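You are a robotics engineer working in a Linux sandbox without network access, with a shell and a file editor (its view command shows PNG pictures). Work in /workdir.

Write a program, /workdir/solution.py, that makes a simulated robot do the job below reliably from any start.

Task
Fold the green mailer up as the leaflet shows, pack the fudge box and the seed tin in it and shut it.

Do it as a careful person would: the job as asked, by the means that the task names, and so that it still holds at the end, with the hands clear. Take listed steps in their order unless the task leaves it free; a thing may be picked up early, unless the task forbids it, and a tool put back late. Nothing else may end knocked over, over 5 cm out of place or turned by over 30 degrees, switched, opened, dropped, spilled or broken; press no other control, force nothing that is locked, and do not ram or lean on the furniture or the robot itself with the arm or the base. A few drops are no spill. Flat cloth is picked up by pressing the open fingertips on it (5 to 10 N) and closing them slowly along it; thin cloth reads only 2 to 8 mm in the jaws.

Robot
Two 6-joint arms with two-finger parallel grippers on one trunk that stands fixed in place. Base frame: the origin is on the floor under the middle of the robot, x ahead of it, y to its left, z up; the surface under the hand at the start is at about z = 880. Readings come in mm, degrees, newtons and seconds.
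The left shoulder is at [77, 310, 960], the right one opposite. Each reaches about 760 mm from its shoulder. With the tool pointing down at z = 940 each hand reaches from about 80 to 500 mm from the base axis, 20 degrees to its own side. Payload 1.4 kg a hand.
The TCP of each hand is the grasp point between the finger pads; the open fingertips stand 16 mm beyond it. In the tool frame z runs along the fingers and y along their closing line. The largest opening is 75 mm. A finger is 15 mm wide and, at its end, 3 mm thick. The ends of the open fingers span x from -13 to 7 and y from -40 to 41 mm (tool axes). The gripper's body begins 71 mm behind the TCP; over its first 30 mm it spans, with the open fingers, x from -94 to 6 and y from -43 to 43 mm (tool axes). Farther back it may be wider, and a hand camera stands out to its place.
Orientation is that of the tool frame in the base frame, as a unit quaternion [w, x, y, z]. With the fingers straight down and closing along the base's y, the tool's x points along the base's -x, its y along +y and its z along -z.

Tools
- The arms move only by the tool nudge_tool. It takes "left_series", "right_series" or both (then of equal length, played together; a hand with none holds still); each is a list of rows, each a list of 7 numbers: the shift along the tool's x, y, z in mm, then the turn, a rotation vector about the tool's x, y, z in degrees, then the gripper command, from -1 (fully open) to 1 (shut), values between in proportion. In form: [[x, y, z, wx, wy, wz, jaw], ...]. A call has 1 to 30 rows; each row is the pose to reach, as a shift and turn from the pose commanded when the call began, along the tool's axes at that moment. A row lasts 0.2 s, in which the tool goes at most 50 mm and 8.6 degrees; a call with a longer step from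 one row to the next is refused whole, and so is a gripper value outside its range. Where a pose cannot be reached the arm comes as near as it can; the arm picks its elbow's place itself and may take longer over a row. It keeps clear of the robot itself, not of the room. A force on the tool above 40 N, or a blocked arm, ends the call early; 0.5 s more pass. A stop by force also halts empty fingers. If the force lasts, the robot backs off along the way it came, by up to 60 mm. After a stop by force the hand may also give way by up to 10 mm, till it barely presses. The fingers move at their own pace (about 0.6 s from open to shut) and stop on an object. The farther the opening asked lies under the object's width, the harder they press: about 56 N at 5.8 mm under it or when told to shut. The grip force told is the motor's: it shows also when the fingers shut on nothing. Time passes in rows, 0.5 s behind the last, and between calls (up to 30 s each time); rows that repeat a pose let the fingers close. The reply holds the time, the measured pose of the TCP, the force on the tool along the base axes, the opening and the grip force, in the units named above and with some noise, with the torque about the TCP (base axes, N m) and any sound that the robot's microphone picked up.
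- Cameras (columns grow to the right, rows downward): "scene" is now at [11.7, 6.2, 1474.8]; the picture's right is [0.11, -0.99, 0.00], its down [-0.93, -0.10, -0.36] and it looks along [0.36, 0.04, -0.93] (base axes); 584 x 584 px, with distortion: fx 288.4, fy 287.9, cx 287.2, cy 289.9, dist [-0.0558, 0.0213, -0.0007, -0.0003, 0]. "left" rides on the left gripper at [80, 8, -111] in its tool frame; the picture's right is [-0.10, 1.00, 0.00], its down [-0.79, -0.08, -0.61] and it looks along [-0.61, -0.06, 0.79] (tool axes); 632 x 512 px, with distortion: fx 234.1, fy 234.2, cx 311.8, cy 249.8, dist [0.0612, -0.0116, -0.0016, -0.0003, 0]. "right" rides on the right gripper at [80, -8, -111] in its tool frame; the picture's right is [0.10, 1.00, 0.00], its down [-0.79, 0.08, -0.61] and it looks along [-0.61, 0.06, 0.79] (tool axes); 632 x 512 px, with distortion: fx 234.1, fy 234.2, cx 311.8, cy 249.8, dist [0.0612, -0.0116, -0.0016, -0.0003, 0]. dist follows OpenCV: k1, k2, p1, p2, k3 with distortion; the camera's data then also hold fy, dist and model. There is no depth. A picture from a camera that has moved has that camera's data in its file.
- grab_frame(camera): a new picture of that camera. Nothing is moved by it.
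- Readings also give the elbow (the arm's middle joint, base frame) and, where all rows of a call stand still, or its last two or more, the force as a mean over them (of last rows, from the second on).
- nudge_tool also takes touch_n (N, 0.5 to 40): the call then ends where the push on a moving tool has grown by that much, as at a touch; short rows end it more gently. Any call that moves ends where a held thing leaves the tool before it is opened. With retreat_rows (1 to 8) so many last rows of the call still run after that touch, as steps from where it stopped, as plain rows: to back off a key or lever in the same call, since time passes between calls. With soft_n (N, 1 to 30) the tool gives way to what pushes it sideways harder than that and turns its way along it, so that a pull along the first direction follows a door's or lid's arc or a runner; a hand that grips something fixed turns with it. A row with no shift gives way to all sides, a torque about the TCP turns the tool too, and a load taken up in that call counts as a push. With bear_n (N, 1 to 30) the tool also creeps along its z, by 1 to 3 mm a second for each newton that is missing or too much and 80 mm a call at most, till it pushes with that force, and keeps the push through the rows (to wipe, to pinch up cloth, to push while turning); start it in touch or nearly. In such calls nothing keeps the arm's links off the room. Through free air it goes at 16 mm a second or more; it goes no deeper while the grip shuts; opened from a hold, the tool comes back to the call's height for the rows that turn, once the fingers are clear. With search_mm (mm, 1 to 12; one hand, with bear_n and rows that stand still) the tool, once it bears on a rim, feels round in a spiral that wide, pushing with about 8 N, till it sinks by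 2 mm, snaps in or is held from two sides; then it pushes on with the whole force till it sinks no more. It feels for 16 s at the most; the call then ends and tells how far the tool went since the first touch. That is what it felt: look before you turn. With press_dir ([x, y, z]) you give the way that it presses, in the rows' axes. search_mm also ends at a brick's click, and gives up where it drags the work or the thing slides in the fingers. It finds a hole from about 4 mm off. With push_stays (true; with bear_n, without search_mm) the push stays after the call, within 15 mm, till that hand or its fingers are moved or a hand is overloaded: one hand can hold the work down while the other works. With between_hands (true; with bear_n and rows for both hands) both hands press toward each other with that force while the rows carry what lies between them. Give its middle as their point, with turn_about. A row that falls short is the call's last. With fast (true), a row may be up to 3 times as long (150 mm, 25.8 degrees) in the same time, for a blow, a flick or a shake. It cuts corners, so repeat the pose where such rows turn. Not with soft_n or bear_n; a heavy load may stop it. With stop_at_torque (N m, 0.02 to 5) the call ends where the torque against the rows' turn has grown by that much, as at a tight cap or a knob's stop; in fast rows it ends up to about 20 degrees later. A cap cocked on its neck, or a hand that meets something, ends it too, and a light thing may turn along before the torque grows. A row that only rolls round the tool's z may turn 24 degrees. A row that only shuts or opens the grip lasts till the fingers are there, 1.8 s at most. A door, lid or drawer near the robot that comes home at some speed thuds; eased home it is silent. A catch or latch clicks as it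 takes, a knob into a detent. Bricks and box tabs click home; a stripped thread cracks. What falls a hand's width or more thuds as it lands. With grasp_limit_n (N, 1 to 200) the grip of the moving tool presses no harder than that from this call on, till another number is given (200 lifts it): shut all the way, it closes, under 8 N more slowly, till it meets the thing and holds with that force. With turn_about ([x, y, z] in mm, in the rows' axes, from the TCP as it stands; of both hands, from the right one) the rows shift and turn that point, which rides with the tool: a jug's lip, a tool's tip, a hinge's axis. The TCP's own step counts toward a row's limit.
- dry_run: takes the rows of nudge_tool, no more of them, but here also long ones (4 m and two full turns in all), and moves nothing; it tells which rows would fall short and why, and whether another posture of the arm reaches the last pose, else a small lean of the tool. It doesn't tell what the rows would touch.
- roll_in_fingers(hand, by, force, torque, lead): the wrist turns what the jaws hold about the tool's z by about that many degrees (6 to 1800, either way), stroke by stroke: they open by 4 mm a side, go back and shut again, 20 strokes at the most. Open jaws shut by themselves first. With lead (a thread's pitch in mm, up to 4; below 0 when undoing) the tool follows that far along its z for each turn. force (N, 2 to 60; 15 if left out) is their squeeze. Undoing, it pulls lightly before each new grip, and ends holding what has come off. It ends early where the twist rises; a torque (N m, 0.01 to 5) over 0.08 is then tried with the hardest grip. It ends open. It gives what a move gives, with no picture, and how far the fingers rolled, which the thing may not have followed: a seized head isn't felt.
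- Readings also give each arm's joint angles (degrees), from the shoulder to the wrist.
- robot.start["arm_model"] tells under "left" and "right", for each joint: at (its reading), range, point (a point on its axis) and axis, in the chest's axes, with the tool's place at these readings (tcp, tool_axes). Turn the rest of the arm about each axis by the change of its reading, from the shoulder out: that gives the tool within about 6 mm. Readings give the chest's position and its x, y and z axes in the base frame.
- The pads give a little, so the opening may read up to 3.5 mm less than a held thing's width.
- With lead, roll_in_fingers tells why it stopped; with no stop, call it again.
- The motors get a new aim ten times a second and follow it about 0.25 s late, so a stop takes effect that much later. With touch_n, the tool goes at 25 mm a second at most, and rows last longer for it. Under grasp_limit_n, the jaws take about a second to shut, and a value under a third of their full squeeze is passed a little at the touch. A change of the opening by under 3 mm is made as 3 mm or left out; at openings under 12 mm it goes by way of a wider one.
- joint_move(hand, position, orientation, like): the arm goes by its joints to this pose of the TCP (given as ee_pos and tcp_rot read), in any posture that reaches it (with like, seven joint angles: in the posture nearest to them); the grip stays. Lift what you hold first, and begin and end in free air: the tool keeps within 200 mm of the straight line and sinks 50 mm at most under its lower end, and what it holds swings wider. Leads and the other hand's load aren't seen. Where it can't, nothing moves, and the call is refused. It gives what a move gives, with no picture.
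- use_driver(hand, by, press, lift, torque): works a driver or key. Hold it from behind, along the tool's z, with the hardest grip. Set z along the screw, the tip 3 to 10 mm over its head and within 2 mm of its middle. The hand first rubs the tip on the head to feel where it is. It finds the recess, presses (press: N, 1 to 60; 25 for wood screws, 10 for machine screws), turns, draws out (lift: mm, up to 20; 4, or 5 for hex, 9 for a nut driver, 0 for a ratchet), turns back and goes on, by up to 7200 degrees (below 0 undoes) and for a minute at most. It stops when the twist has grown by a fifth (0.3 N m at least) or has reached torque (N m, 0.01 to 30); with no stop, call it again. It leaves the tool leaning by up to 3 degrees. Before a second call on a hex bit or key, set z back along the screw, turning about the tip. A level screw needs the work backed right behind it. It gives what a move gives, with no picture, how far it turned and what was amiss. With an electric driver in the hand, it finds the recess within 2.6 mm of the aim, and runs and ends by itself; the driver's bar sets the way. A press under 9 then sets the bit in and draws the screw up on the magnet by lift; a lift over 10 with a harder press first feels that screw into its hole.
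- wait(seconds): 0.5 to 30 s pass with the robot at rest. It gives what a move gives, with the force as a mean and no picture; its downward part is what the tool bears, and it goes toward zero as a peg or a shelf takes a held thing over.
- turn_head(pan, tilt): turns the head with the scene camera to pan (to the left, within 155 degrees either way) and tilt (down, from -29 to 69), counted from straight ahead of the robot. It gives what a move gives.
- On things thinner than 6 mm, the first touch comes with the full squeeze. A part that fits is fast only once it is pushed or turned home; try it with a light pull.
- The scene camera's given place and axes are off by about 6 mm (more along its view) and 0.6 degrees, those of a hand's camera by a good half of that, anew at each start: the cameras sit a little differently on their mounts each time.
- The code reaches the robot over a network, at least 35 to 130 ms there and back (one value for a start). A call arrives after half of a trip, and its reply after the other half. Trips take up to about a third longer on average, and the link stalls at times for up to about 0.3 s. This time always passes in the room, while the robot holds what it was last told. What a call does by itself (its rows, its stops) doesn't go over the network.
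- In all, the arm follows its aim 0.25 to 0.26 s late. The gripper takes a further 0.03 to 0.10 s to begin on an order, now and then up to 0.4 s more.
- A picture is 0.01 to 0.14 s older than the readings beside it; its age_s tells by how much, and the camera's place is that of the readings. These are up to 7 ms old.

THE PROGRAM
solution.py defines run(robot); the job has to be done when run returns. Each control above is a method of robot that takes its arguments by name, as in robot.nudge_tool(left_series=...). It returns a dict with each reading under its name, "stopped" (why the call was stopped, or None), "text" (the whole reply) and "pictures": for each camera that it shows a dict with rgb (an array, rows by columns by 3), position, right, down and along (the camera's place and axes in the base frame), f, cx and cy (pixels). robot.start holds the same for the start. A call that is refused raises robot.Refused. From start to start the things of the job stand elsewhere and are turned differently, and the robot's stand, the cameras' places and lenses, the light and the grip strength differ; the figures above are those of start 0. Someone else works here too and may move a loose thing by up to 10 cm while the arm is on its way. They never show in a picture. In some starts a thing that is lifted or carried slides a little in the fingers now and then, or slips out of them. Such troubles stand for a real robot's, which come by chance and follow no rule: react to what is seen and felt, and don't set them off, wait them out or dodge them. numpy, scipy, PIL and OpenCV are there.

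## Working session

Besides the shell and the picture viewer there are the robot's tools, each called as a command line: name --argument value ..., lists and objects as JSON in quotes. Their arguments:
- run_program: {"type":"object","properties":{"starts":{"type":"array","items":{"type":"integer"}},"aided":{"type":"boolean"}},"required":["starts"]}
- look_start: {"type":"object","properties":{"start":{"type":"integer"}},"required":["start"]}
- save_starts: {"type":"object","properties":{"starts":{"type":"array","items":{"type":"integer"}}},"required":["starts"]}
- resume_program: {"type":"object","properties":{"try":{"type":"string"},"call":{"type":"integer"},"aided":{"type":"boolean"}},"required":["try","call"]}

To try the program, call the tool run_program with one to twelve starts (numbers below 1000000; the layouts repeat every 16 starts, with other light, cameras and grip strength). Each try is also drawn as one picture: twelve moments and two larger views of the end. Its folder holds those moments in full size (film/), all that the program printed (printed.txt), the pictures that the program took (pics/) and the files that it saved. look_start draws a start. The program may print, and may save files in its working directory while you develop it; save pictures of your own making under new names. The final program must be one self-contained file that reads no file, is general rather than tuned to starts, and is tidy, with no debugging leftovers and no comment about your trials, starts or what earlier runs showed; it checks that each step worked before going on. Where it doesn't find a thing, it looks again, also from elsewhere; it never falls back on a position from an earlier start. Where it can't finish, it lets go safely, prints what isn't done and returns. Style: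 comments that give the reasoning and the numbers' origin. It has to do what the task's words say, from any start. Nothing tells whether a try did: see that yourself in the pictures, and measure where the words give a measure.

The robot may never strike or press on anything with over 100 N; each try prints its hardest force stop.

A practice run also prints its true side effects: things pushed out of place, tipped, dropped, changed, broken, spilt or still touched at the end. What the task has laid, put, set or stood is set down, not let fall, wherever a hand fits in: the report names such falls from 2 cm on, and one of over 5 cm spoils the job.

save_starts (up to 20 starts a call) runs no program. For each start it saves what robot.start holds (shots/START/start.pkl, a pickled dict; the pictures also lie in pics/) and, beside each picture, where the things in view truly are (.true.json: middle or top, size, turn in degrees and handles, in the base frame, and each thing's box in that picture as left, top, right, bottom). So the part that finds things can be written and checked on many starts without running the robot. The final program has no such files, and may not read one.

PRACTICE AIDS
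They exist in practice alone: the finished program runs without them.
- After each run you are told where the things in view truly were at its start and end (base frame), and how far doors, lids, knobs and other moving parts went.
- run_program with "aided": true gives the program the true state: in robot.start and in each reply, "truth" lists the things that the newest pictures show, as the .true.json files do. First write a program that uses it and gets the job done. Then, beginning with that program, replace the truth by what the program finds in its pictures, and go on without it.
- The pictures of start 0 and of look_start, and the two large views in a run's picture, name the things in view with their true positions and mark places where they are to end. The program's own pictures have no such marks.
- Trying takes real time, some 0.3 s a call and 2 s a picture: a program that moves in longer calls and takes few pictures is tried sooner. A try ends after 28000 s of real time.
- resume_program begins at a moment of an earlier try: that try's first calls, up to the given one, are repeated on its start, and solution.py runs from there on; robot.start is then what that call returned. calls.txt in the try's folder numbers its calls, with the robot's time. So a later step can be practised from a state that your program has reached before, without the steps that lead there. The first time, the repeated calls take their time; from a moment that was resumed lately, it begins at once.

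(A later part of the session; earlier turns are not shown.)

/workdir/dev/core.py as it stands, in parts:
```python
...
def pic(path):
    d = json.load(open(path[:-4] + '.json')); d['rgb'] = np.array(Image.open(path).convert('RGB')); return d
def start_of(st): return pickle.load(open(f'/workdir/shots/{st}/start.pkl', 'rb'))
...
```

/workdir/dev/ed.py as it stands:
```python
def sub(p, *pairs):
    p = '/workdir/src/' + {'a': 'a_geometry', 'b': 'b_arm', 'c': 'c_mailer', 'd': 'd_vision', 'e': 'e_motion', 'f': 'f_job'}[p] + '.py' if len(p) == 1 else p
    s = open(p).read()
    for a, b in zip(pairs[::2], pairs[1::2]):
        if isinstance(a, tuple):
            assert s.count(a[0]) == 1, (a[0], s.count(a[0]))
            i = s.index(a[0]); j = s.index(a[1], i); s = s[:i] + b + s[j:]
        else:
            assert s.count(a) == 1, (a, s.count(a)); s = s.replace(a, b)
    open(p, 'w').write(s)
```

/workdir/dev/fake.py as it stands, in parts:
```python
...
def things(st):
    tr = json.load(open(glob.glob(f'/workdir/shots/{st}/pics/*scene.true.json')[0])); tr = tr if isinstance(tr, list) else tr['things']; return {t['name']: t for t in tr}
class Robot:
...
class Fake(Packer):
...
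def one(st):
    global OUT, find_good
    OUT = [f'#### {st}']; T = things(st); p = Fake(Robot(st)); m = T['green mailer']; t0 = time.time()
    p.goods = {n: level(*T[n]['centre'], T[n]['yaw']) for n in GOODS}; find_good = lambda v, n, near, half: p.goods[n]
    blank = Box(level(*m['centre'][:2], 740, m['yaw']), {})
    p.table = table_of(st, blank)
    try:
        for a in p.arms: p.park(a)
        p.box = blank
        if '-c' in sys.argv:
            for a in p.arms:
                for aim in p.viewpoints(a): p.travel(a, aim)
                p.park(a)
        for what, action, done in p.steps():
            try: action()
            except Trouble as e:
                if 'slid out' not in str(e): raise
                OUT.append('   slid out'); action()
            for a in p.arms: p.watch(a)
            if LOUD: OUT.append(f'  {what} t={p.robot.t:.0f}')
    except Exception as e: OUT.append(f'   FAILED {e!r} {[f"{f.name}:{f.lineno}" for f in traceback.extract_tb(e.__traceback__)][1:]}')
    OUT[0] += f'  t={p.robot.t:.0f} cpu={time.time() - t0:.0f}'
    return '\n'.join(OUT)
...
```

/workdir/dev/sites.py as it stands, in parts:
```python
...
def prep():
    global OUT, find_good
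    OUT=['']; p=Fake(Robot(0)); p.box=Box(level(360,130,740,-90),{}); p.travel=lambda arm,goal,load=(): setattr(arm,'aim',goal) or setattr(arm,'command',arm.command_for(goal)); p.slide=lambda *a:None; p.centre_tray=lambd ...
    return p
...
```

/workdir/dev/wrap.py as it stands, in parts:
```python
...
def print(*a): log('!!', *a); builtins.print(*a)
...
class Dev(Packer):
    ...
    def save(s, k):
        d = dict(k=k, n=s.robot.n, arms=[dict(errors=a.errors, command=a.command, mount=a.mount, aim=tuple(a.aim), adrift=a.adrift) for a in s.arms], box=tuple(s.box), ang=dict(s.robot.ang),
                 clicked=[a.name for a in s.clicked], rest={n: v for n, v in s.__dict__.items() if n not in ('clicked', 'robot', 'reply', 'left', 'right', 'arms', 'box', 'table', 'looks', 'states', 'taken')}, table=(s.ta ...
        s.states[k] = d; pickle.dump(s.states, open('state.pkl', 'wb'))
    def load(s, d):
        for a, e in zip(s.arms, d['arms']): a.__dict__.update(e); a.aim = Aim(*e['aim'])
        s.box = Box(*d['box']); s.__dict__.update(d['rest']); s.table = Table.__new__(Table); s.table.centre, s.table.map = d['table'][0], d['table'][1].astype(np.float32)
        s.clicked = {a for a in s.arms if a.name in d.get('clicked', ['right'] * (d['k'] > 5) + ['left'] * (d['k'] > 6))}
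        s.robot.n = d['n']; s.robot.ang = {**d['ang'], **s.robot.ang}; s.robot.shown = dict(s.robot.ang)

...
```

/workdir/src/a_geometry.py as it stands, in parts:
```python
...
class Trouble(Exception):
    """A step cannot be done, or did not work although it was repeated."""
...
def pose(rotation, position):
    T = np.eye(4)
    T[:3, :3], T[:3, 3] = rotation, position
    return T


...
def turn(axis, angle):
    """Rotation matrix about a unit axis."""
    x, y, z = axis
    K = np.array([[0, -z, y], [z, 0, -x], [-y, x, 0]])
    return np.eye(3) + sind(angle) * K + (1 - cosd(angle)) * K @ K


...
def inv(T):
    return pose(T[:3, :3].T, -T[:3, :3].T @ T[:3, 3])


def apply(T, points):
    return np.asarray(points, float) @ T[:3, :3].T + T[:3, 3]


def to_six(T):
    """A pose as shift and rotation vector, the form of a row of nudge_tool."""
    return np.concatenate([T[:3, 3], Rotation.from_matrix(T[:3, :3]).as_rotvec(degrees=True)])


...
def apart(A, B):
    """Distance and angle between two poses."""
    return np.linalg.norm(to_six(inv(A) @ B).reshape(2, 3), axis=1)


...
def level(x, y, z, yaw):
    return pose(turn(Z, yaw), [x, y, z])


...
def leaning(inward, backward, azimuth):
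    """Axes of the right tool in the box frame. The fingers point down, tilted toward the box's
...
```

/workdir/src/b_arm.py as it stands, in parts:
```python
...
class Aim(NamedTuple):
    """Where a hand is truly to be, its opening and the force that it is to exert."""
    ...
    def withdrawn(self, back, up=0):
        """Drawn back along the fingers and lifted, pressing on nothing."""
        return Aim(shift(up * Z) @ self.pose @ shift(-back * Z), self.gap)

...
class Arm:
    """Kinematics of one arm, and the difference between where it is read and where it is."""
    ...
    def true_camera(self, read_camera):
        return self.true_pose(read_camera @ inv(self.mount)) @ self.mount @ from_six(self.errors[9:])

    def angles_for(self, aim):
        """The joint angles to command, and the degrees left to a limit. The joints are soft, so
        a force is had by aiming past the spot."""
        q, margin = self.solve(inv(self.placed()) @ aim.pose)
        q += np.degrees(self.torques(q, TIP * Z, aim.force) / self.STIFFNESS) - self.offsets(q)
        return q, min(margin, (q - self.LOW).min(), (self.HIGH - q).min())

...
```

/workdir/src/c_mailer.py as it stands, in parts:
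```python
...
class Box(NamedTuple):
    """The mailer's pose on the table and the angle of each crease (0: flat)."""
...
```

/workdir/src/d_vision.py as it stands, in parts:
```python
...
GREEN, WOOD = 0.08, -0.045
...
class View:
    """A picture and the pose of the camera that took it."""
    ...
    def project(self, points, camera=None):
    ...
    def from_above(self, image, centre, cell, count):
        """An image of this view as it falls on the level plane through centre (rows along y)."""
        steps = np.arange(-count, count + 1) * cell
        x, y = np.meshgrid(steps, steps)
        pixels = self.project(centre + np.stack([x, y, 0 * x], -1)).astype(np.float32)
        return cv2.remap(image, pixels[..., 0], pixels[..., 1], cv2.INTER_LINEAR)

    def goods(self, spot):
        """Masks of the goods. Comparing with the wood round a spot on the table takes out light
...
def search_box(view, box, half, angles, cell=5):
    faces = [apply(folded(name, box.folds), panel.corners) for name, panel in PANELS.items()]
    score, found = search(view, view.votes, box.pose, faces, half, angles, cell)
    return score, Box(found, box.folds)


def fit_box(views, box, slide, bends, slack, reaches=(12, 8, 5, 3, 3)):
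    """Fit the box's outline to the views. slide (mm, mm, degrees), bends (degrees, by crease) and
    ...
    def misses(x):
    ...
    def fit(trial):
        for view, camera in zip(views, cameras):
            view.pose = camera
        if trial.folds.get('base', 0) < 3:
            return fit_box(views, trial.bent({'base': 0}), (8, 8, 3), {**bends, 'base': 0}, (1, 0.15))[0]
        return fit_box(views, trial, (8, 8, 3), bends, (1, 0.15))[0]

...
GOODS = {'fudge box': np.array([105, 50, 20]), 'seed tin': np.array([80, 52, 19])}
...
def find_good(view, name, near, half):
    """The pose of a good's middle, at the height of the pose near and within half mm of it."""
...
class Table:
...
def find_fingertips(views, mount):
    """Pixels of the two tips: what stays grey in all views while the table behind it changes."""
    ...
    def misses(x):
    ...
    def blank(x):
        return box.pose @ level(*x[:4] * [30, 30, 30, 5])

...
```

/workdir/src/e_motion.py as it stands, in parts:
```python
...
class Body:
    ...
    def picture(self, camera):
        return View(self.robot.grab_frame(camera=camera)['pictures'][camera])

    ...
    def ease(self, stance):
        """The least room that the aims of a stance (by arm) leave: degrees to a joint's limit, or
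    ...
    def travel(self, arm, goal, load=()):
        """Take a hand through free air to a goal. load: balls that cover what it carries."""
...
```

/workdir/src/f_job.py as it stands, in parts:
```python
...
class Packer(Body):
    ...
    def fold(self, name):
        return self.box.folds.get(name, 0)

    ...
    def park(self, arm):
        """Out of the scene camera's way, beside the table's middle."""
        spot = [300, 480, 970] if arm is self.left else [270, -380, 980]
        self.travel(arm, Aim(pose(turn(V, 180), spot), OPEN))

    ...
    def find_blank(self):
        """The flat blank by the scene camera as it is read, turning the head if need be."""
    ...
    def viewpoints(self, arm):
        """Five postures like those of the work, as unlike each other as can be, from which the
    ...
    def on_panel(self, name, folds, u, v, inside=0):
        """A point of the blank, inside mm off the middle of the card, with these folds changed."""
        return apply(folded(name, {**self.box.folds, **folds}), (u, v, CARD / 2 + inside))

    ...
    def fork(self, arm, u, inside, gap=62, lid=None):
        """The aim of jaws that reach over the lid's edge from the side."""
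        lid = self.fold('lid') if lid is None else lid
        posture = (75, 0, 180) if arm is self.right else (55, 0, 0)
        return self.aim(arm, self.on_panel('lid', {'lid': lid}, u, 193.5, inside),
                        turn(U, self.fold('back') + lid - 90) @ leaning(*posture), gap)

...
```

```bash
cd /workdir/dev; export OMP_NUM_THREADS=1 OPENBLAS_NUM_THREADS=1; cat > e_.py <<'E'
from ed import sub
sub('d', ('def calibrate(shots, box):', '    def misses(x):\n        out = [x]'), '''def sight(arm, view, read, box):
    """Where a hand's camera sees the blank, and the weight of that. None if it shows too little."""
    guess = view.pose = arm.true_camera(read)
    found = search_box(view, box, 70, np.arange(-8, 9, 2), cell=4)[1]
    fits = []
    for view.pose in (box.pose @ inv(found.pose) @ guess, guess):
        _, count, covariance = fit_box([view], box, (0, 0, 0), {}, (15, 4), (14, 8, 4, 3, 3))
        fits.append((count, view.pose, covariance))
    count, camera, covariance = max(fits, key=lambda fit: fit[0])
    # No arm model is better than about 0.5 mm and 0.1 degrees.
    weight = np.linalg.cholesky(np.linalg.inv(covariance + np.diag(np.repeat([0.5, 0.1], 3)**2))).T
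    COUNTS.append(count)
    return (inv(camera) @ box.pose, weight) if count > 90 else None


def calibrate(shots, box):
    """Find each arm's errors from its camera's views of the flat blank and of its own fingertips.
    shots maps an arm to its views. Returns the blank as both arms together place it."""
    tips = {arm: find_fingertips(views, arm.mount) for arm, views in shots.items()}
    reads = {view: (arm, view.pose) for arm, views in shots.items() for view in views}
    sightings = {}

''', '''        for arm, read, blank_in_camera, weight in sightings:
''', '''        for view, (blank_in_camera, weight) in sightings.items():
            arm, read = reads[view]
''', ('    x = least_squares(misses, np.zeros(4 + 15', '    return Box(blank(x), {})'), '''    x = np.zeros(4 + 15 * len(shots))
    # A view at a flat angle may fit only once the others have told roughly where it was taken.
    for _ in range(2):
        for view, (arm, read) in reads.items():
            if view not in sightings and (seen := sight(arm, view, read, Box(blank(x), {}))):
                sightings[view] = seen
        x = least_squares(misses, x, loss='soft_l1', f_scale=2).x
        misses(x)  # leaves the best errors in the arms
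    for arm, views in shots.items():
        if sum(view in sightings for view in views) < 3:
            raise Trouble(f'the {arm.name} camera does not see the blank well enough')
''')
E
python3 e_.py; cat > cal2.py <<'E'
exec(open('fake.py').read().split("class Robot")[0])
import sys
def one(d):
    global COUNTS
    COUNTS=[]
    st=int(d.split('start')[1]); m=things(st%16)['green mailer']; T=level(*m['centre'][:2],740,m['yaw'])
    S=start_of(st%16); arms=[Arm(n,S) for n in ('left','right')]
    v=View(pic(sorted(glob.glob(f'{d}/pics/*_scene.png'))[1])); box=search_box(v,Box(T,{}),30,np.arange(-4,5),cell=3)[1]
    shots={a:[View(pic(f)) for f in sorted(glob.glob(f'{d}/pics/*_{a.name}.png'))[1:6]] for a in arms}
    t0=time.time()
    try: b=calibrate(shots,box); r=to_six(inv(T)@b.pose)[[0,1,2,5]]
    except Trouble as e: r=e
    return f'{os.path.basename(d)} {COUNTS} {r} {time.time()-t0:.0f}s'
with Pool(2) as p:
    for o in p.imap(one,sorted(sum([glob.glob(f'/workdir/runs/{a}_*') for a in sys.argv[1:]],[]))): print(o)
E
python3 cal2.py 077 076
```

```text
076_start32 [166, 209, 212, 231, 137, 147, 174, 197, 168, 201] [0.8 0.8 0.4 0.7] 6s
076_start33 [181, 205, 162, 183, 157, 266, 174, 179, 206, 176] [-1.3 -0.4 -0.8  0.7] 7s
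076_start34 [124, 147, 152, 165, 166, 264, 206, 204, 171, 169] [-2.1 -0.7  0.7 -0.4] 5s
076_start35 [238, 175, 188, 140, 206, 187, 239, 184, 208, 172] [ 1.2 -2.7 -0.6  0.2] 5s
076_start36 [164, 154, 194, 140, 162, 250, 248, 222, 171, 178] [ 0.2  1.1  0.1 -0.4] 5s
076_start37 [180, 187, 182, 155, 139, 144, 274, 204, 236, 161] [ 1.6 -0.7 -0.5  0.5] 5s
076_start38 [152, 178, 200, 179, 229, 241, 168, 181, 192, 203] [-0.8 -0.1  0.8 -0.5] 6s
076_start39 [134, 132, 179, 139, 131, 211, 141, 196, 232, 153] [-0.4 -0.  -0.4  0.3] 4s
076_start40 [144, 197, 205, 202, 142, 238, 235, 154, 124, 262] [ 0.6 -2.  -0.2  0.5] 5s
076_start44 [159, 196, 209, 197, 187, 262, 197, 185, 183, 299] [ 0.6  1.1 -1.  -0.1] 6s
076_start45 [174, 171, 190, 167, 150, 222, 221, 238, 186, 227] [-1.4 -0.4  0.3  0.2] 5s
076_start46 [132, 220, 154, 200, 149, 157, 249, 163, 216, 152] [ 0.3  0.  -0.5 -0.5] 5s
077_start48 [173, 195, 214, 219, 139, 146, 176, 198, 177, 202] [-0.4  2.1  0.7  0.6] 5s
077_start49 [180, 144, 202, 175, 152, 246, 174, 179, 202, 167] [-1.1 -2.1 -0.9  0.7] 5s
077_start50 [88, 148, 154, 161, 173, 263, 212, 203, 180, 170, 133] [-2.3  1.8  0.6 -0.4] 6s
077_start51 [154, 253, 192, 274, 204, 258, 270, 197, 268, 224] [ 0.7  0.1 -0.5  0.3] 5s
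077_start52 [162, 150, 202, 180, 164, 250, 247, 219, 175, 179] [ 0.7  2.4  0.1 -0.5] 7s
077_start53 [176, 155, 178, 99, 217, 119, 282, 225, 244, 223] [-1.2  0.2 -0.1  0.6] 4s
077_start54 [189, 205, 150, 210, 225, 157, 215, 168, 202, 258] [-1.  -0.8 -0.2 -0.5] 4s
077_start55 [253, 158, 226, 202, 164, 201, 266, 194, 235, 150] [-0.9 -0.1  0.3  0.2] 5s
077_start56 [138, 165, 196, 204, 167, 223, 185, 191, 208, 267] [-0.4 -1.6  0.1  0.6] 6s
077_start60 [163, 215, 194, 263, 198, 74, 209, 62, 55, 76, 251, 189, 180, 158] [-0.6 -0.8 -0.3 -0.3] 7s
077_start61 [169, 152, 188, 171, 141, 218, 220, 240, 187, 226] [-1.6 -1.9  0.8  0.2] 9s
077_start62 [152, 189, 213, 168, 242, 235, 152, 147, 211, 180] [-1.   1.2 -1.1 -0.6] 6s
```

```bash
cd /workdir/dev; export OMP_NUM_THREADS=1 OPENBLAS_NUM_THREADS=1; cat > e_.py <<'E'
from ed import sub
sub('d', "    COUNTS.append(count)\n", "",
 '''    shots maps an arm to its views. Returns the blank as both arms together place it."""''',
 '''    shots maps an arm to its views. Returns the blank as both arms together place it, or None."""''',
 ('    for arm, views in shots.items():\n        if sum(view in sightings', '    return Box(blank(x), {})'),
 '''    if any(sum(view in sightings for view in views) < 3 for views in shots.values()):
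        misses(0 * x)
        return None
''')
sub('f', "    def viewpoints(self, arm):", "    def viewpoints(self, arm, seed):", "default_rng(0)\n        site", "default_rng(seed)\n        site",
 ("        for _ in range(3):\n            self.box, shots", "        for arm in self.arms:\n            arm.aim = Aim(arm.true_pose"),
 '''        for go in range(4):
            self.box, shots = blank, {arm: [] for arm in self.arms}
            for arm in self.arms:
                for aim in self.viewpoints(arm, go):
                    self.travel(arm, aim)
                    shots[arm].append(self.picture(arm.name))
                self.park(arm)
            scene, blank = self.find_blank()
            if (apart(blank.pose, self.box.pose) < [6, 2.5]).all():
                self.box = calibrate(shots, blank)
                if self.box:
                    break
        else:
            self.box = blank
            raise Trouble('the hand cameras get no good look at the mailer')
''',
 "self.aim(left, finger + gap / 2 * axes[:, 1], axes, gap,", "self.aim(left, finger - gap / 2 * axes[:, 1], axes, gap,")
E
python3 e_.py; sed -i 's/p.viewpoints(a)/p.viewpoints(a, 0)/' fake.py; sed -i 's/p.centre_tray=lambda:None/p.centre_tray=lambda *a:None/' sites.py
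python3 sites.py 9 372,40,-90 372,40,-95 372,40,-85 385,40,-90 385,55,-94 385,55,-86 360,40,-90 360,25,-90 375,60,-90 2>&1 | cut -c1-200
cat > pk1.py <<'E'
import sys; sys.argv=sys.argv[:1]
exec(open('fake.py').read().split("LIMIT = 8")[0]); OUT=['']
p=Fake(Robot(0)); 
for x in (360,390):
  for y in (40,70,100,130,160):
   for yaw in (-90,-80,-70):
    p.box=Box(level(x,y,740,yaw),{}); o=f'{x},{y},{yaw}'
    for arm in p.arms:
        o+=' '+arm.name
        for u in (-34,38):
            for sl in (28,40):
                a=p.aim(arm,(-arm.side*u,6,7),leaning(0,sl,-90)); o+=f' {min(p.ease({arm:a}),p.ease({arm:a.withdrawn(0,100)})):.0f}'
    print(o)
E
python3 pk1.py
```

```text
Traceback (most recent call last):
  File "/workdir/dev/sites.py", line 14, in <module>
    a()
    ~^^
  File "/workdir/src/f_job.py", line 751, in fold_lid_edges
    self.fold_flap()
    ~~~~~~~~~~~~~~^^
  File "/workdir/src/f_job.py", line 706, in fold_flap
    self.travel(left, jaws(-28, radius=100))
    ~~~~~~~~~~~^^^^^^^^^^^^^^^^^^^^^^^^^^^^^
  File "/workdir/dev/sites.py", line 7, in <lambda>
    OUT=['']; p=Fake(Robot(0)); p.box=Box(level(360,130,740,-90),{}); p.travel=lambda arm,goal,load=(): setattr(arm,'aim',goal) or setattr(arm,'command',arm.command_for(goal)); p.slide=lambda *a:None;
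                                                                                                                                                         ~~~~~~~~~~~~~~~^^^^^^
  File "/workdir/src/b_arm.py", line 129, in command_for
    raise Trouble(f'the {self.name} hand cannot reach')
Trouble: the left hand cannot reach
360,40,-90 left 26 5 27 5 right 27 5 27 5
360,40,-80 left 22 -0 33 12 right 25 3 36 15
360,40,-70 left 21 -1 36 22 right 26 5 49 21
360,70,-90 left 26 5 26 5 right 27 5 27 5
360,70,-80 left 22 -0 33 12 right 25 3 36 15
360,70,-70 left 21 -1 40 22 right 26 5 49 22
360,100,-90 left 26 5 26 5 right 14 5 27 5
360,100,-80 left 22 0 33 12 right 23 3 36 15
360,100,-70 left 21 -0 43 21 right 26 5 48 22
360,130,-90 left 26 5 26 5 right -3 5 27 5
360,130,-80 left 22 0 33 12 right 6 3 36 15
360,130,-70 left 21 -0 43 21 right 15 5 44 22
360,160,-90 left 26 5 26 5 right -99 -4 21 5
360,160,-80 left 22 0 33 13 right -99 3 26 15
360,160,-70 left 21 -0 43 21 right -2 5 28 23
390,40,-90 left 51 21 47 21 right 36 23 47 22
390,40,-80 left 49 21 42 22 right 42 22 51 21
390,40,-70 left 45 21 35 22 right 47 22 51 21
390,70,-90 left 48 20 51 21 right 21 23 43 22
390,70,-80 left 49 21 45 21 right 30 23 47 22
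390,70,-70 left 48 21 39 21 right 39 22 50 21
390,100,-90 left 43 20 51 21 right 5 24 38 22
390,100,-80 left 44 20 49 21 right 14 23 43 22
390,100,-70 left 46 20 43 21 right 22 23 46 22
390,130,-90 left 39 20 50 21 right -99 8 28 23
390,130,-80 left 40 20 51 21 right -3 22 32 23
390,130,-70 left 41 20 47 21 right 6 24 34 22
390,160,-90 left 36 20 45 20 right -99 -99 11 23
390,160,-80 left 36 20 49 20 right -99 4 16 23
390,160,-70 left 37 20 50 20 right -99 17 18 23
```

```bash
cd /workdir; for d in runs/076_*; do echo "## $d"; grep -E '^!!|FAILED' $d/log.txt | cut -c1-170; grep -E 'fold_flap' $d/log.txt | head -8 | sed -E 's/fold_flap:[0-9]+<fold_lid_edges //' | awk 'NR==1||NR==3||NR==4||NR==5||NR==8' | cut -c1-150; done
```

```text
## runs/076_start32
[288 422] l[-46 119 241] d[0 -1 -2] F[-1 6 1] w55.0 M[386 64 741]-92 FL=2
[290 424] l[-48 72 234] d[2 -6 -3] F[-1 8 6] w54.2 r[69 69 127] d[0 0 2] F[2 -7 -2] w5.9 M[386 63 742]-87 BA=91 FL=33
[291 425] l[-49 57 205] d[3 -4 -3] F[-2 6 6] w54.6 r[68 66 127] d[0 2 2] F[2 -2 0] w5.9 M[385 63 742]-88 FL=94
[292 426] l[-48 54 191] d[2 -2 -3] F[-3 1 8] w49.5 r[69 66 127] d[0 3 1] F[1 -4 0] w5.5 M[383 64 742]-89 LI=-0 FL=115
[295 432] l[-47 49 268] d[0 1 -1] F[0 1 -1] w57.3 M[384 65 742]-91 FL=66
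## runs/076_start33
!! fold the right ears in: stopped in row 4 (left hand): the force on the tool passed its limit at 46 N (the readings are from after the stop); the commanded pose is now 
!! shut the lid: stopped in row 11 (left hand): the force on the tool passed its limit at 46 N (the readings are from after the stop); the commanded pose is now the measu
[302 431] l[-45 118 242] d[-2 -2 -2] F[-1 6 0] w55.1 M[392 63 742]-92 FL=5
[304 433] l[-46 71 231] d[0 -6 0] F[-2 10 5] w54.5 r[73 72 127] d[-2 -2 1] F[2 -4 1] w5.8 M[392 61 741]-87 BA=89 FL=46
[305 434] l[-47 57 200] d[1 -5 2] F[-2 4 4] w55.1 r[73 68 127] d[-1 1 1] F[0 -6 0] w5.5 M[390 62 742]-89 LIW=108 LI=-0 FL=103
[306 435] l[-47 54 190] d[1 -3 -2] F[-1 0 9] w49.9 r[73 68 128] d[-2 1 1] F[1 -5 0] w5.5 M[389 62 742]-89 FL=115
[309 440] l[-46 48 267] d[0 0 0] F[1 -1 -2] w57.7 M[389 63 742]-91 LI=-2 FL=65
## runs/076_start34
[291 433] l[-48 111 242] d[1 -1 0] F[-2 8 2] w54.3 M[387 59 741]-92 FL=4
[293 435] l[-48 65 231] d[1 -6 -1] F[-5 7 6] w54.0 r[71 66 127] d[0 0 2] F[4 -3 0] w5.7 M[385 58 741]-88 FL=42 BA=90
[294 436] l[-48 54 203] d[1 -6 -1] F[-2 1 8] w54.3 r[70 65 128] d[1 1 1] F[2 0 0] w5.7 M[384 58 742]-88 FL=100
[295 437] l[-47 50 192] d[1 -4 -4] F[-3 0 10] w50.2 r[70 64 128] d[1 2 1] F[2 0 0] w5.4 M[383 59 742]-89 FL=115
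[298 442] l[-47 40 266] d[0 0 0] F[0 4 0] w58.1 M[383 60 742]-91 FL=66 LI=-0
## runs/076_start35
!! raise the front wall: the blank lay too near and had to be slid out first
[320 469] l[-47 116 240] d[0 -1 0] F[1 -4 -1] w55.1 FL=3
[322 471] l[-47 70 232] d[1 -5 -2] F[-2 10 6] w54.4 r[69 67 128] d[0 0 0] F[2 -7 -1] w5.9 M[386 63 741]-87 BA=90 FL=36
[323 472] l[-48 58 206] d[2 -7 -3] F[-1 3 8] w54.8 r[69 65 128] d[1 2 0] F[1 0 -1] w5.9 M[385 64 742]-87 FL=93
[324 473] l[-47 57 195] d[1 -6 -6] F[-4 0 10] w49.6 r[69 65 128] d[1 3 0] F[0 -1 0] w5.5 M[384 64 742]-88 FL=115
[327 478] l[-46 47 267] d[-1 0 0] F[-1 4 -1] w57.4 M[384 66 742]-90 LI=-1 FL=66
## runs/076_start36
!! lift the lid: it is out of reach
!! lift the lid: it is out of reach
!! lift the lid: it is out of reach
!! lift the lid: it is out of reach
FAILED RuntimeError: no more goes ['step:1741', 'step:940', 'counted:1739']
## runs/076_start37
[304 451] l[-46 108 246] d[-1 -4 -4] F[-1 7 2] w54.5 M[380 63 741]-91 FL=8
[306 453] l[-48 59 228] d[2 -5 2] F[-1 8 4] w54.3 r[70 70 126] d[1 0 2] F[1 -1 -2] w6.0 M[381 62 742]-87 FL=56
[307 454] l[-50 45 197] d[4 -3 4] F[0 2 5] w54.7 r[70 68 127] d[1 2 2] F[0 -3 0] w5.8 M[379 63 742]-88 LI=1 FL=103
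[308 456] l[-49 45 185] d[3 -2 2] F[-1 0 8] w49.7 r[70 67 127] d[0 2 2] F[0 -3 0] w5.5 M[379 64 742]-89 FL=115
[311 460] l[-47 34 265] d[0 -1 0] F[-1 1 0] w57.5 M[379 64 742]-91 LI=-0 FL=65
## runs/076_start38
[292 427] l[-46 118 239] d[0 0 0] F[-1 4 0] w54.7 M[389 62 742]-92
[294 429] l[-47 73 232] d[1 -6 -1] F[-3 9 7] w54.0 r[72 67 127] d[-2 -1 2] F[3 -4 1] w5.8 M[389 60 741]-87 FL=31
[295 430] l[-47 60 205] d[0 -7 -2] F[-3 5 8] w54.2 r[71 66 127] d[-1 1 1] F[2 -3 0] w5.8 FL=93
[296 431] l[-46 58 194] d[0 -6 -5] F[-1 0 9] w50.2 r[71 65 127] d[-1 2 1] F[2 -1 1] w5.5 M[387 61 742]-88 FL=115
[299 436] l[-46 51 267] d[-1 -1 0] F[-1 1 -2] w58.1 M[386 63 742]-90 LI=-2 FL=66
## runs/076_start39
!! lift the lid: stopped in row 7 (left hand): the force on the tool passed its limit at 40 N (the readings are from after the stop); the commanded pose is now the measur
FAILED RuntimeError: no more goes ['step:1741', 'step:940', 'counted:1739']
## runs/076_start40
!! shut the lid: stopped in row 8 (left hand): the force on the tool passed its limit at 53 N (the readings are from after the stop); the commanded pose is now the measur
!! shut the lid: the right hand cannot reach
!! shut the lid: the right hand cannot reach
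FAILED RuntimeError: no more goes ['step:1741', 'step:940', 'counted:1739']
[309 436] l[-46 98 268] d[0 -3 -24] F[-8 2 14] w54.3 FL=4
[311 438] l[-47 44 228] d[1 2 1] F[-2 6 3] w54.5 r[72 74 128] d[-1 -2 0] F[2 -7 -1] w5.5 M[391 81 742]-87 FL=68
[312 439] l[-49 39 198] d[3 -3 2] F[-1 2 4] w54.7 r[71 71 128] d[0 1 1] F[1 1 1] w5.5 M[390 83 742]-88 FL=99
[313 440] l[-48 41 197] d[1 -5 -11] F[-3 -3 14] w50.1 r[71 71 128] d[0 1 1] F[1 0 0] w5.5 M[389 83 742]-89 LI=1 FL=103
[316 445] l[-47 24 263] d[0 1 0] F[-1 1 -1] w57.7 M[389 83 742]-90 FL=60
## runs/076_start44
!! shut the lid: stopped in row 11 (left hand): the force on the tool passed its limit at 47 N (the readings are from after the stop); the commanded pose is now the measu
[288 433] l[-46 112 243] d[0 -4 -2] F[-2 8 3] w55.0 FL=6
[290 435] l[-47 65 232] d[1 -7 -2] F[-4 10 5] w54.5 r[69 70 127] d[0 0 1] F[2 -6 -3] w6.0 M[388 58 742]-87 FL=43
[291 436] l[-49 51 201] d[2 -5 1] F[-1 4 6] w55.0 r[68 67 127] d[1 3 1] F[2 -2 0] w5.8 M[385 60 742]-88 LI=-0 FL=105
[292 438] l[-48 48 191] d[1 -3 -4] F[-4 -1 12] w50.0 r[68 66 127] d[1 3 1] F[1 -2 1] w5.5 M[385 61 742]-89 FL=115
[295 443] l[-47 38 266] d[0 0 -1] F[-1 5 -1] w58.0 M[386 61 742]-91 LI=-2 FL=66
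## runs/076_start45
!! fold wings and flap in: the left hand cannot reach
!! fold wings and flap in: the left hand cannot reach
!! fold wings and flap in: the left hand cannot reach
FAILED RuntimeError: no more goes ['step:1741', 'step:940', 'counted:1739']
[289 410] l[-46 119 238] d[0 0 1] F[-2 7 1] w54.5
[291 412] l[-49 73 231] d[3 -6 0] F[-3 11 7] w53.8 r[70 69 126] d[1 0 2] F[1 -5 -4] w6.6 M[391 57 742]-87 BA=91 LI=4 FL=15
[292 413] l[-51 68 207] d[5 -14 -4] F[-5 7 11] w53.5 r[70 63 126] d[1 6 2] F[5 -4 0] w7.3 M[385 55 741]-85 LI=6 FL=12
[293 414] l[-51 66 206] d[5 -13 -18] F[-10 3 20] w48.8 r[70 63 126] d[1 6 2] F[4 -4 1] w7.3 M[385 55 741]-86
[296 419] l[-48 60 263] d[2 -10 4] F[-2 7 -2] w57.8 M[371 61 747]-85/3 LI=-3 FL=14
## runs/076_start46
!! raise the front wall: stopped in row 11 (left hand): the force on the tool passed its limit at 40 N (the readings are from after the stop); the commanded pose is now t
FAILED RuntimeError: no more goes ['step:1741', 'step:940', 'counted:1739']
```

```bash
cd /workdir/dev; export OMP_NUM_THREADS=1 OPENBLAS_NUM_THREADS=1; cat > fl1.py <<'E'
import sys; sys.argv=sys.argv[:1]
exec(open('fake.py').read().split("LIMIT = 8")[0]); OUT=['']
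p=Fake(Robot(0)); left,right=p.arms
F={'front':90,'back':90,'left wing':100,'right wing':172}
for s in ('left','right'): F.update({f'{s} front ear':90,f'{s} back ear':90,f'{s} outer wall':90,f'{s} wall top':80,f'{s} inner wall':99})
def jaws(how,angle,gap=58,force=0,radius=48):
    lean,back,az,u=how
    tilt=turn(U,p.fold('back')+p.fold('lid')-90); axes=tilt@leaning(lean,back,az)
    finger=p.on_panel('flap',{'flap':angle},u,261.5+radius,-3)+6*Z
    return p.aim(left,finger+np.sign(axes[1,1])*gap/2*axes[:,1],axes,gap,-force*(turn(U,angle)@tilt)[:,1])
for how in product((45,55,65,75),(10,0),(0,180),(18,32,45)):
    o=f'{how}'
    for site in ((372,40,-90),(385,45,-94),(385,45,-86),(362,40,-90)):
        p.box=Box(level(*site[:2],740,site[2]),F); held=p.fork(right,68,2,0)
        A=[jaws(how,-28,radius=100),jaws(how,-28)]+[jaws(how,a,g,5) for a,g in ((8,58),(55,58),(90,58),(120,45))]+[jaws(how,40,62,radius=85)]
        m=[left.angles_for(a)[1] for a in A]; e=[p.ease({left:a,right:held}) for a in A]
        o+=f' | j{min(m):.0f}@{np.argmin(m)} e{min(e):.0f}'
    print(o)
E
python3 fl1.py
```

```text
(45, 10, 0, 18) | j5@5 e0 | j12@5 e7 | j2@5 e-3 | j5@5 e0
(45, 10, 0, 32) | j8@5 e3 | j14@0 e9 | j5@5 e-0 | j8@5 e3
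(45, 10, 0, 45) | j11@5 e6 | j12@0 e7 | j7@5 e2 | j11@5 e6
(45, 10, 180, 18) | j9@0 e4 | j-5@0 e-99 | j10@0 e5 | j14@0 e9
(45, 10, 180, 32) | j10@0 e5 | j-5@0 e-99 | j11@0 e6 | j15@0 e10
(45, 10, 180, 45) | j11@0 e6 | j-5@0 e-99 | j12@0 e7 | j15@0 e10
(45, 0, 0, 18) | j9@0 e4 | j-10@0 e-99 | j6@5 e1 | j9@5 e4
(45, 0, 0, 32) | j7@0 e2 | j-11@0 e-99 | j8@5 e3 | j10@0 e5
(45, 0, 0, 45) | j6@0 e1 | j-13@0 e-99 | j10@0 e5 | j9@0 e4
(45, 0, 180, 18) | j-11@0 e-99 | j-26@0 e-99 | j-10@0 e-99 | j-7@0 e-99
(45, 0, 180, 32) | j-10@0 e-99 | j-25@0 e-99 | j-8@0 e-99 | j-8@0 e-99
(45, 0, 180, 45) | j-9@0 e-99 | j-25@0 e-99 | j-8@0 e-99 | j-10@0 e-99
(55, 10, 0, 18) | j5@5 e-0 | j12@5 e7 | j0@5 e-5 | j4@5 e-1
(55, 10, 0, 32) | j8@5 e3 | j16@5 e11 | j4@5 e-1 | j8@5 e3
(55, 10, 0, 45) | j11@5 e6 | j17@0 e12 | j7@5 e2 | j11@5 e6
(55, 10, 180, 18) | j20@0 e14 | j4@0 e-1 | j23@0 e12 | j26@0 e15
(55, 10, 180, 32) | j21@0 e14 | j4@0 e-1 | j23@0 e12 | j26@0 e15
(55, 10, 180, 45) | j21@0 e14 | j3@0 e-2 | j24@0 e12 | j24@0 e15
(55, 0, 0, 18) | j9@5 e4 | j4@0 e-1 | j5@5 e-0 | j9@5 e4
(55, 0, 0, 32) | j13@5 e8 | j0@0 e-5 | j8@5 e3 | j12@5 e7
(55, 0, 0, 45) | j14@0 e9 | j-3@0 e-99 | j11@5 e6 | j16@5 e11
(55, 0, 180, 18) | j3@0 e-2 | j-15@0 e-99 | j5@0 e0 | j8@0 e3
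(55, 0, 180, 32) | j3@0 e-2 | j-15@0 e-99 | j6@0 e1 | j8@0 e3
(55, 0, 180, 45) | j1@0 e-4 | j-16@0 e-99 | j6@0 e1 | j6@0 e1
(65, 10, 0, 18) | j1@5 e-4 | j11@5 e6 | j-4@5 e-99 | j1@5 e-4
(65, 10, 0, 32) | j6@5 e1 | j16@5 e11 | j-0@5 e-99 | j5@5 e0
(65, 10, 0, 45) | j10@5 e5 | j20@5 e15 | j4@5 e-1 | j10@5 e5
(65, 10, 180, 18) | j26@2 e14 | j13@0 e8 | j28@2 e12 | j26@2 e15
(65, 10, 180, 32) | j25@2 e14 | j12@0 e7 | j27@2 e12 | j25@2 e15
(65, 10, 180, 45) | j25@2 e14 | j10@0 e5 | j26@2 e12 | j25@2 e15
(65, 0, 0, 18) | j6@5 e1 | j15@0 e10 | j0@5 e-5 | j6@5 e1
(65, 0, 0, 32) | j11@5 e6 | j10@0 e5 | j5@5 e-0 | j11@5 e6
(65, 0, 0, 45) | j16@5 e11 | j5@0 e0 | j9@5 e4 | j15@5 e10
(65, 0, 180, 18) | j17@0 e12 | j-3@0 e-99 | j22@0 e12 | j23@0 e15
(65, 0, 180, 32) | j16@0 e11 | j-5@0 e-99 | j21@0 e12 | j22@0 e15
(65, 0, 180, 45) | j15@0 e10 | j-8@0 e-99 | j20@0 e12 | j18@0 e13
(75, 10, 0, 18) | j-8@5 e-99 | j6@5 e1 | j-15@5 e-99 | j-9@5 e-99
(75, 10, 0, 32) | j-2@5 e-99 | j13@2 e8 | j-10@5 e-99 | j-3@5 e-99
(75, 10, 0, 45) | j4@5 e-1 | j13@6 e8 | j-4@5 e-99 | j4@5 e-1
(75, 10, 180, 18) | j15@2 e10 | j13@2 e8 | j17@2 e12 | j16@2 e11
(75, 10, 180, 32) | j15@2 e10 | j13@2 e8 | j16@2 e11 | j15@2 e10
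(75, 10, 180, 45) | j14@2 e9 | j13@2 e8 | j15@2 e10 | j14@2 e9
(75, 0, 0, 18) | j-3@5 e-99 | j13@5 e8 | j-11@5 e-99 | j-4@5 e-99
(75, 0, 0, 32) | j4@5 e-1 | j13@0 e8 | j-5@5 e-99 | j3@5 e-2
(75, 0, 0, 45) | j11@5 e6 | j12@0 e7 | j1@5 e-4 | j10@5 e5
(75, 0, 180, 18) | j14@2 e9 | j11@0 e6 | j15@2 e10 | j14@2 e9
(75, 0, 180, 32) | j13@2 e8 | j7@0 e2 | j14@2 e9 | j13@2 e8
(75, 0, 180, 45) | j13@2 e8 | j1@0 e-4 | j14@2 e9 | j13@2 e8
```

```bash
cd /workdir/dev; export OMP_NUM_THREADS=1 OPENBLAS_NUM_THREADS=1; grep -n "" ../runs/077_start48/calls.txt | sed -n 248,262p | cut -c1-100; ls ../runs/077_start48/pics | grep png | awk -F_ '$1>=240 && $1<=300' | tr '\n' ' '; echo; ls ../runs/077_start55/pics | grep png | awk -F_ '$1>=240 && $1<=300' | tr '\n' ' '; awk '/^== 8/{p=1} p' ../runs/077_start48/log.txt | head -12 | cut -c1-150
```

```text
248:248 387.5 s grab_frame
249:249 387.7 s grab_frame
250:250 390.5 s nudge_tool
251:251 390.6 s grab_frame
252:252 394.2 s nudge_tool
253:253 394.4 s grab_frame
254:254 395.7 s nudge_tool
255:255 395.9 s grab_frame
256:256 397.2 s nudge_tool
257:257 397.3 s grab_frame
258:258 398.7 s nudge_tool
259:259 398.8 s grab_frame
260:260 399.7 s nudge_tool
261:261 401.6 s nudge_tool
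262:262 403.0 s nudge_tool
241_scene.png 242_left.png 243_right.png 249_scene.png 250_left.png 251_right.png 253_scene.png 255_right.png 260_scene.png 261_left.png 262_right.png 268_scene.png 269_left.png 270_right.png 271_scene.png 272_scene.png 274_scene.png 276_right.png 278_right.png 280_right.png 282_right.png 288_scene.png 289_left.png 290_right.png 291_scene.png 293_scene.png 295_right.png 297_right.png 
241_scene.png 242_left.png 243_right.png 248_scene.png 249_left.png 250_right.png 262_scene.png 263_left.png 264_right.png 265_scene.png 268_scene.png 269_left.png 270_right.png 276_scene.png 277_left.png 278_right.png 280_scene.png 282_right.png 284_scene.png 293_scene.png 294_left.png 295_right.png 296_scene.png 298_scene.png 300_right.png == 8 pack the seed tin from call 248 t=387
[250 390] travel:865<park r[419 -102 225] d[2 -2 -1] F[0 2 1] w75.0
[252 394] travel:865<pack r[308 193 83] d[-3 -1 2] F[-3 -10 -1] w75.0
[254 396] travel:865<pack r[314 194 91] d[0 0 1] F[-1 -7 -1] w75.0
[256 397] travel:865<pack r[304 191 80] d[0 0 5] F[0 3 0] w75.0
[258 399] travel:865<pack r[322 189 82] d[0 1 3] F[2 10 -1] w75.0
!! pack the seed tin: the seed tin does not lie still
[260 400]  l[-190 -38 167] d[1 -1 2] F[1 0 0] w75.0 r[323 189 82] d[0 1 3] F[1 7 0] w75.0
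[261 402] release:879 l[-205 -44 225] d[0 -2 5] F[2 1 -2] w75.0
[262 403] release:879 r[322 189 87] d[0 0 3] F[3 7 -2] w75.0
[263 404] travel:865<watch l[-190 -37 170] d[-1 -1 -1] F[0 0 1] w75.0
[264 406] travel:865<watch r[204 33 171] d[-5 -3 3] F[0 5 0] w75.0
```

```bash
cd /workdir/dev; cat > pm.py <<'E'
import sys,glob
from PIL import Image
fs=[f'/workdir/runs/{a.split(":")[0]}/pics/{n}.png' for a in sys.argv[1:] for n in a.split(':')[1].split(',')]
W,H=520,430; n=min(len(fs),3); im=Image.new('RGB',(W*n,H*((len(fs)+n-1)//n)))
for k,f in enumerate(fs): im.paste(Image.open(f).resize((W,H)),(W*(k%n),H*(k//n)))
im.save('/tmp/v.png')
E
python3 pm.py 077_start48:274_scene,276_right,278_right,280_right 077_start55:280_scene,282_right
```

```text
(no output)
```

View /tmp/v.png

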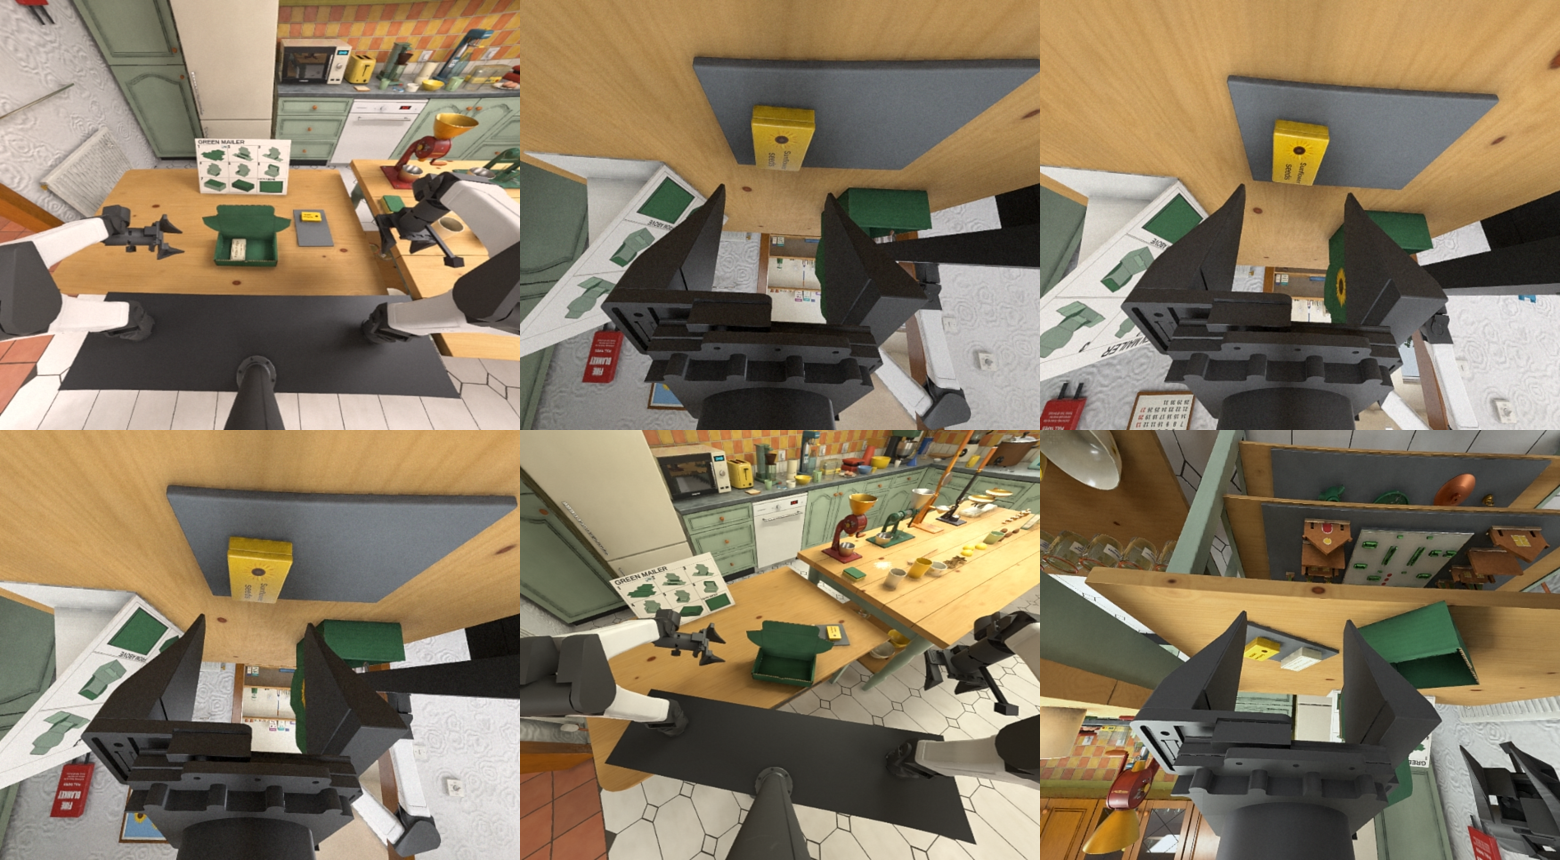

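```bash
cd /workdir/dev; export OMP_NUM_THREADS=1 OPENBLAS_NUM_THREADS=1; cat > fg1.py <<'E'
exec(open('fake.py').read().split("class Robot")[0])
def cases():
    for d in sorted(glob.glob('/workdir/runs/07[567]_*')):
        if not os.path.exists(d+'/state.pkl'): continue
        S=pickle.load(open(d+'/state.pkl','rb')); st=int(d.split('start')[1]); T=things(st%16)
        if 7 not in S: continue
        arm=Arm('right',start_of(0)); arm.__dict__.update(S[7]['arms'][1])
        fs=sorted(glob.glob(d+'/pics/*.png')); idx={int(os.path.basename(f)[:3]):f for f in fs[3:]}
        for k,f in idx.items():
            if f.endswith('right.png') and not idx.get(k-1,'').endswith('left.png') and k>60:
                v=View(pic(f)); v.pose=arm.true_camera(v.pose)
                P={n:level(*T[n]['centre'],T[n]['yaw']) for n in GOODS}
                tool=v.pose@inv(arm.mount); n=min(P,key=lambda n:np.linalg.norm((apply(tool,55*Z)-P[n][:3,3])[:2]))
                if np.linalg.norm((apply(tool,55*Z)-P[n][:3,3])[:2])<45: yield os.path.basename(d),k,n,v,P[n]
if __name__=='__main__':
  for d,k,n,v,P in cases():
    g=find_good(v,n,P,120); e=None if g is None else to_six(inv(P)@g)[[0,1,5]]
    print(d,k,n,'slant',round(np.degrees(np.arccos(-(v.pose@inv(Arm('right',start_of(0)).mount))[2,2]))),e)
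E
python3 fg1.py
```

```text
076_start32 246 fudge box slant 28 [ 2.5 -0.2  0. ]
076_start32 267 seed tin slant 28 [ 1.6 -1.4 -1.5]
076_start33 262 fudge box slant 28 [3.1 1.3 0. ]
076_start33 283 seed tin slant 28 [-0.4  2.1  1.5]
076_start34 252 fudge box slant 28 [-1.5  0.9  0. ]
076_start34 273 seed tin slant 28 [-2.7 -0.5  0. ]
076_start35 281 fudge box slant 28 [-3.3  0.2  0. ]
076_start35 302 seed tin slant 28 [-0.6 -1.4 -3. ]
076_start37 266 fudge box slant 0 [-2.7 -1.4  0. ]
076_start37 287 seed tin slant 14 [-0.4 -2.1 -1.5]
076_start38 248 fudge box slant 28 [-0.4 -1.5  0. ]
076_start38 269 seed tin slant 28 None
076_start40 269 fudge box slant 28 [ 0.5  2.5 -1.5]
076_start40 290 seed tin slant 28 [2.7 2.3 1.5]
076_start44 247 fudge box slant 28 [4.9 1.2 0. ]
076_start44 268 seed tin slant 28 [ 2.9 -0.5  0. ]
076_start45 248 fudge box slant 28 [1.9 1.  0. ]
076_start45 269 seed tin slant 28 [-1.5  0.2 -1.5]
077_start48 255 fudge box slant 28 [ 1.3 -2.6  1.5]
077_start48 276 seed tin slant 40 [-19.4  -2.    2.5]
077_start48 278 seed tin slant 28 [-0.9 -2.5  0. ]
077_start48 280 seed tin slant 40 [-16.9  -1.9   1. ]
077_start48 282 seed tin slant 40 [-23.5  -9.2 -47.5]
077_start48 295 seed tin slant 40 [-18.3  -4.   -3. ]
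077_start48 297 seed tin slant 40 [-23.6  -8.2 -49. ]
077_start49 266 fudge box slant 28 [0. 0. 0.]
077_start50 311 fudge box slant 28 [-0.9 -0.4  0. ]
077_start50 332 seed tin slant 28 [-0.8 -0.5 -1.5]
077_start51 294 fudge box slant 28 [-1.4 -0.4  0. ]
077_start51 315 seed tin slant 27 [-2.4 -1.7 -3. ]
077_start52 312 fudge box slant 28 [0.6 1.4 0. ]
077_start52 333 seed tin slant 28 [-1.4 -1.1  1.5]
077_start53 275 fudge box slant 1 [-1.3 -0.7  0. ]
077_start53 296 seed tin slant 14 [ 2.1 -0.4  0. ]
077_start54 264 fudge box slant 28 [ 2.5 -2.2  0. ]
077_start54 285 seed tin slant 28 None
077_start61 261 fudge box slant 28 [1.9 1.  0. ]
077_start61 282 fudge box slant 28 [ 0.6 25.8 -1.5]
077_start61 303 seed tin slant 28 [ 0.2  1.5 -1.5]
077_start62 296 fudge box slant 28 [ 1.4 -0.5  0. ]
077_start62 317 seed tin slant 28 [1.8 1.2 0. ]
```

```bash
cd /workdir/dev; export OMP_NUM_THREADS=1 OPENBLAS_NUM_THREADS=1; cat > fg2.py <<'E'
exec(open('fg1.py').read().split("if __name__")[0])
C=[c for c in cases()]; pickle.dump([(d,k,n,v.rgb.astype(np.uint8),v.pose,v.focal,v.centre,v.lens,P) for d,k,n,v,P in C],open('hcases.pkl','wb'))
rows=[]
for d,k,n,v,P in C:
    if (d[-2:],k) in (('38',269),('54',285),('48',276),('48',282),('32',267),('35',302)):
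        c=v.project(P[:3,3]).astype(int); sl=np.s_[max(c[1]-70,0):max(c[1]-70,0)+140,c[0]-70:c[0]+70]
        m=v.goods(P[:3,3])[n]; rows.append(np.vstack([v.rgb[sl].astype(np.uint8),np.repeat(m[sl][...,None],3,2).astype(np.uint8)*255]))
        pts=[v.project(apply(P,(x,0,9.5))).astype(int) for x in (-35,-20,20,35)]+[v.project(apply(P,(0,y,9.5))).astype(int) for y in (-21,21)]+[v.project(apply(P,(0,y,-9.5))).astype(int) for y in (-50,50)]
        around = v.from_above(v.rgb, P[:3,3], 8, 30); wood = np.median(around[v.from_above(v.green, P[:3,3], 8, 30) < WOOD], axis=0)
        print(d,k,wood,[v.rgb[p[1],p[0]].astype(int).tolist() for p in pts])
Image.fromarray(cv2.resize(np.hstack(rows),None,fx=2,fy=2,interpolation=cv2.INTER_NEAREST)).save('/tmp/v.png')
E
python3 fg2.py
```

```text
076_start32 267 [160.2 127.9  73.5] [[222, 187, 67], [87, 62, 39], [179, 145, 12], [169, 137, 15], [196, 162, 25], [198, 163, 23], [89, 96, 92], [93, 98, 96]]
076_start35 302 [213.9 167.8 100.4] [[255, 234, 112], [216, 187, 102], [255, 228, 99], [255, 225, 100], [255, 232, 93], [254, 235, 123], [129, 132, 130], [135, 137, 134]]
076_start38 269 [171.7 132.5  78.3] [[251, 247, 229], [225, 223, 223], [243, 216, 140], [240, 209, 126], [249, 235, 184], [241, 211, 127], [105, 103, 102], [102, 103, 100]]
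077_start48 276 [158.  125.5  77.3] [[188, 150, 41], [69, 55, 42], [159, 133, 82], [161, 140, 105], [156, 128, 44], [163, 135, 69], [69, 66, 69], [67, 68, 68]]
077_start48 282 [176.4 139.8  87.2] [[177, 143, 57], [77, 66, 61], [174, 151, 110], [175, 153, 119], [165, 133, 57], [176, 145, 84], [66, 69, 67], [70, 70, 69]]
077_start54 285 [187.9 147.7  89.6] [[247, 244, 240], [242, 239, 237], [246, 229, 152], [244, 222, 130], [248, 243, 203], [246, 223, 125], [119, 122, 121], [122, 124, 123]]
```

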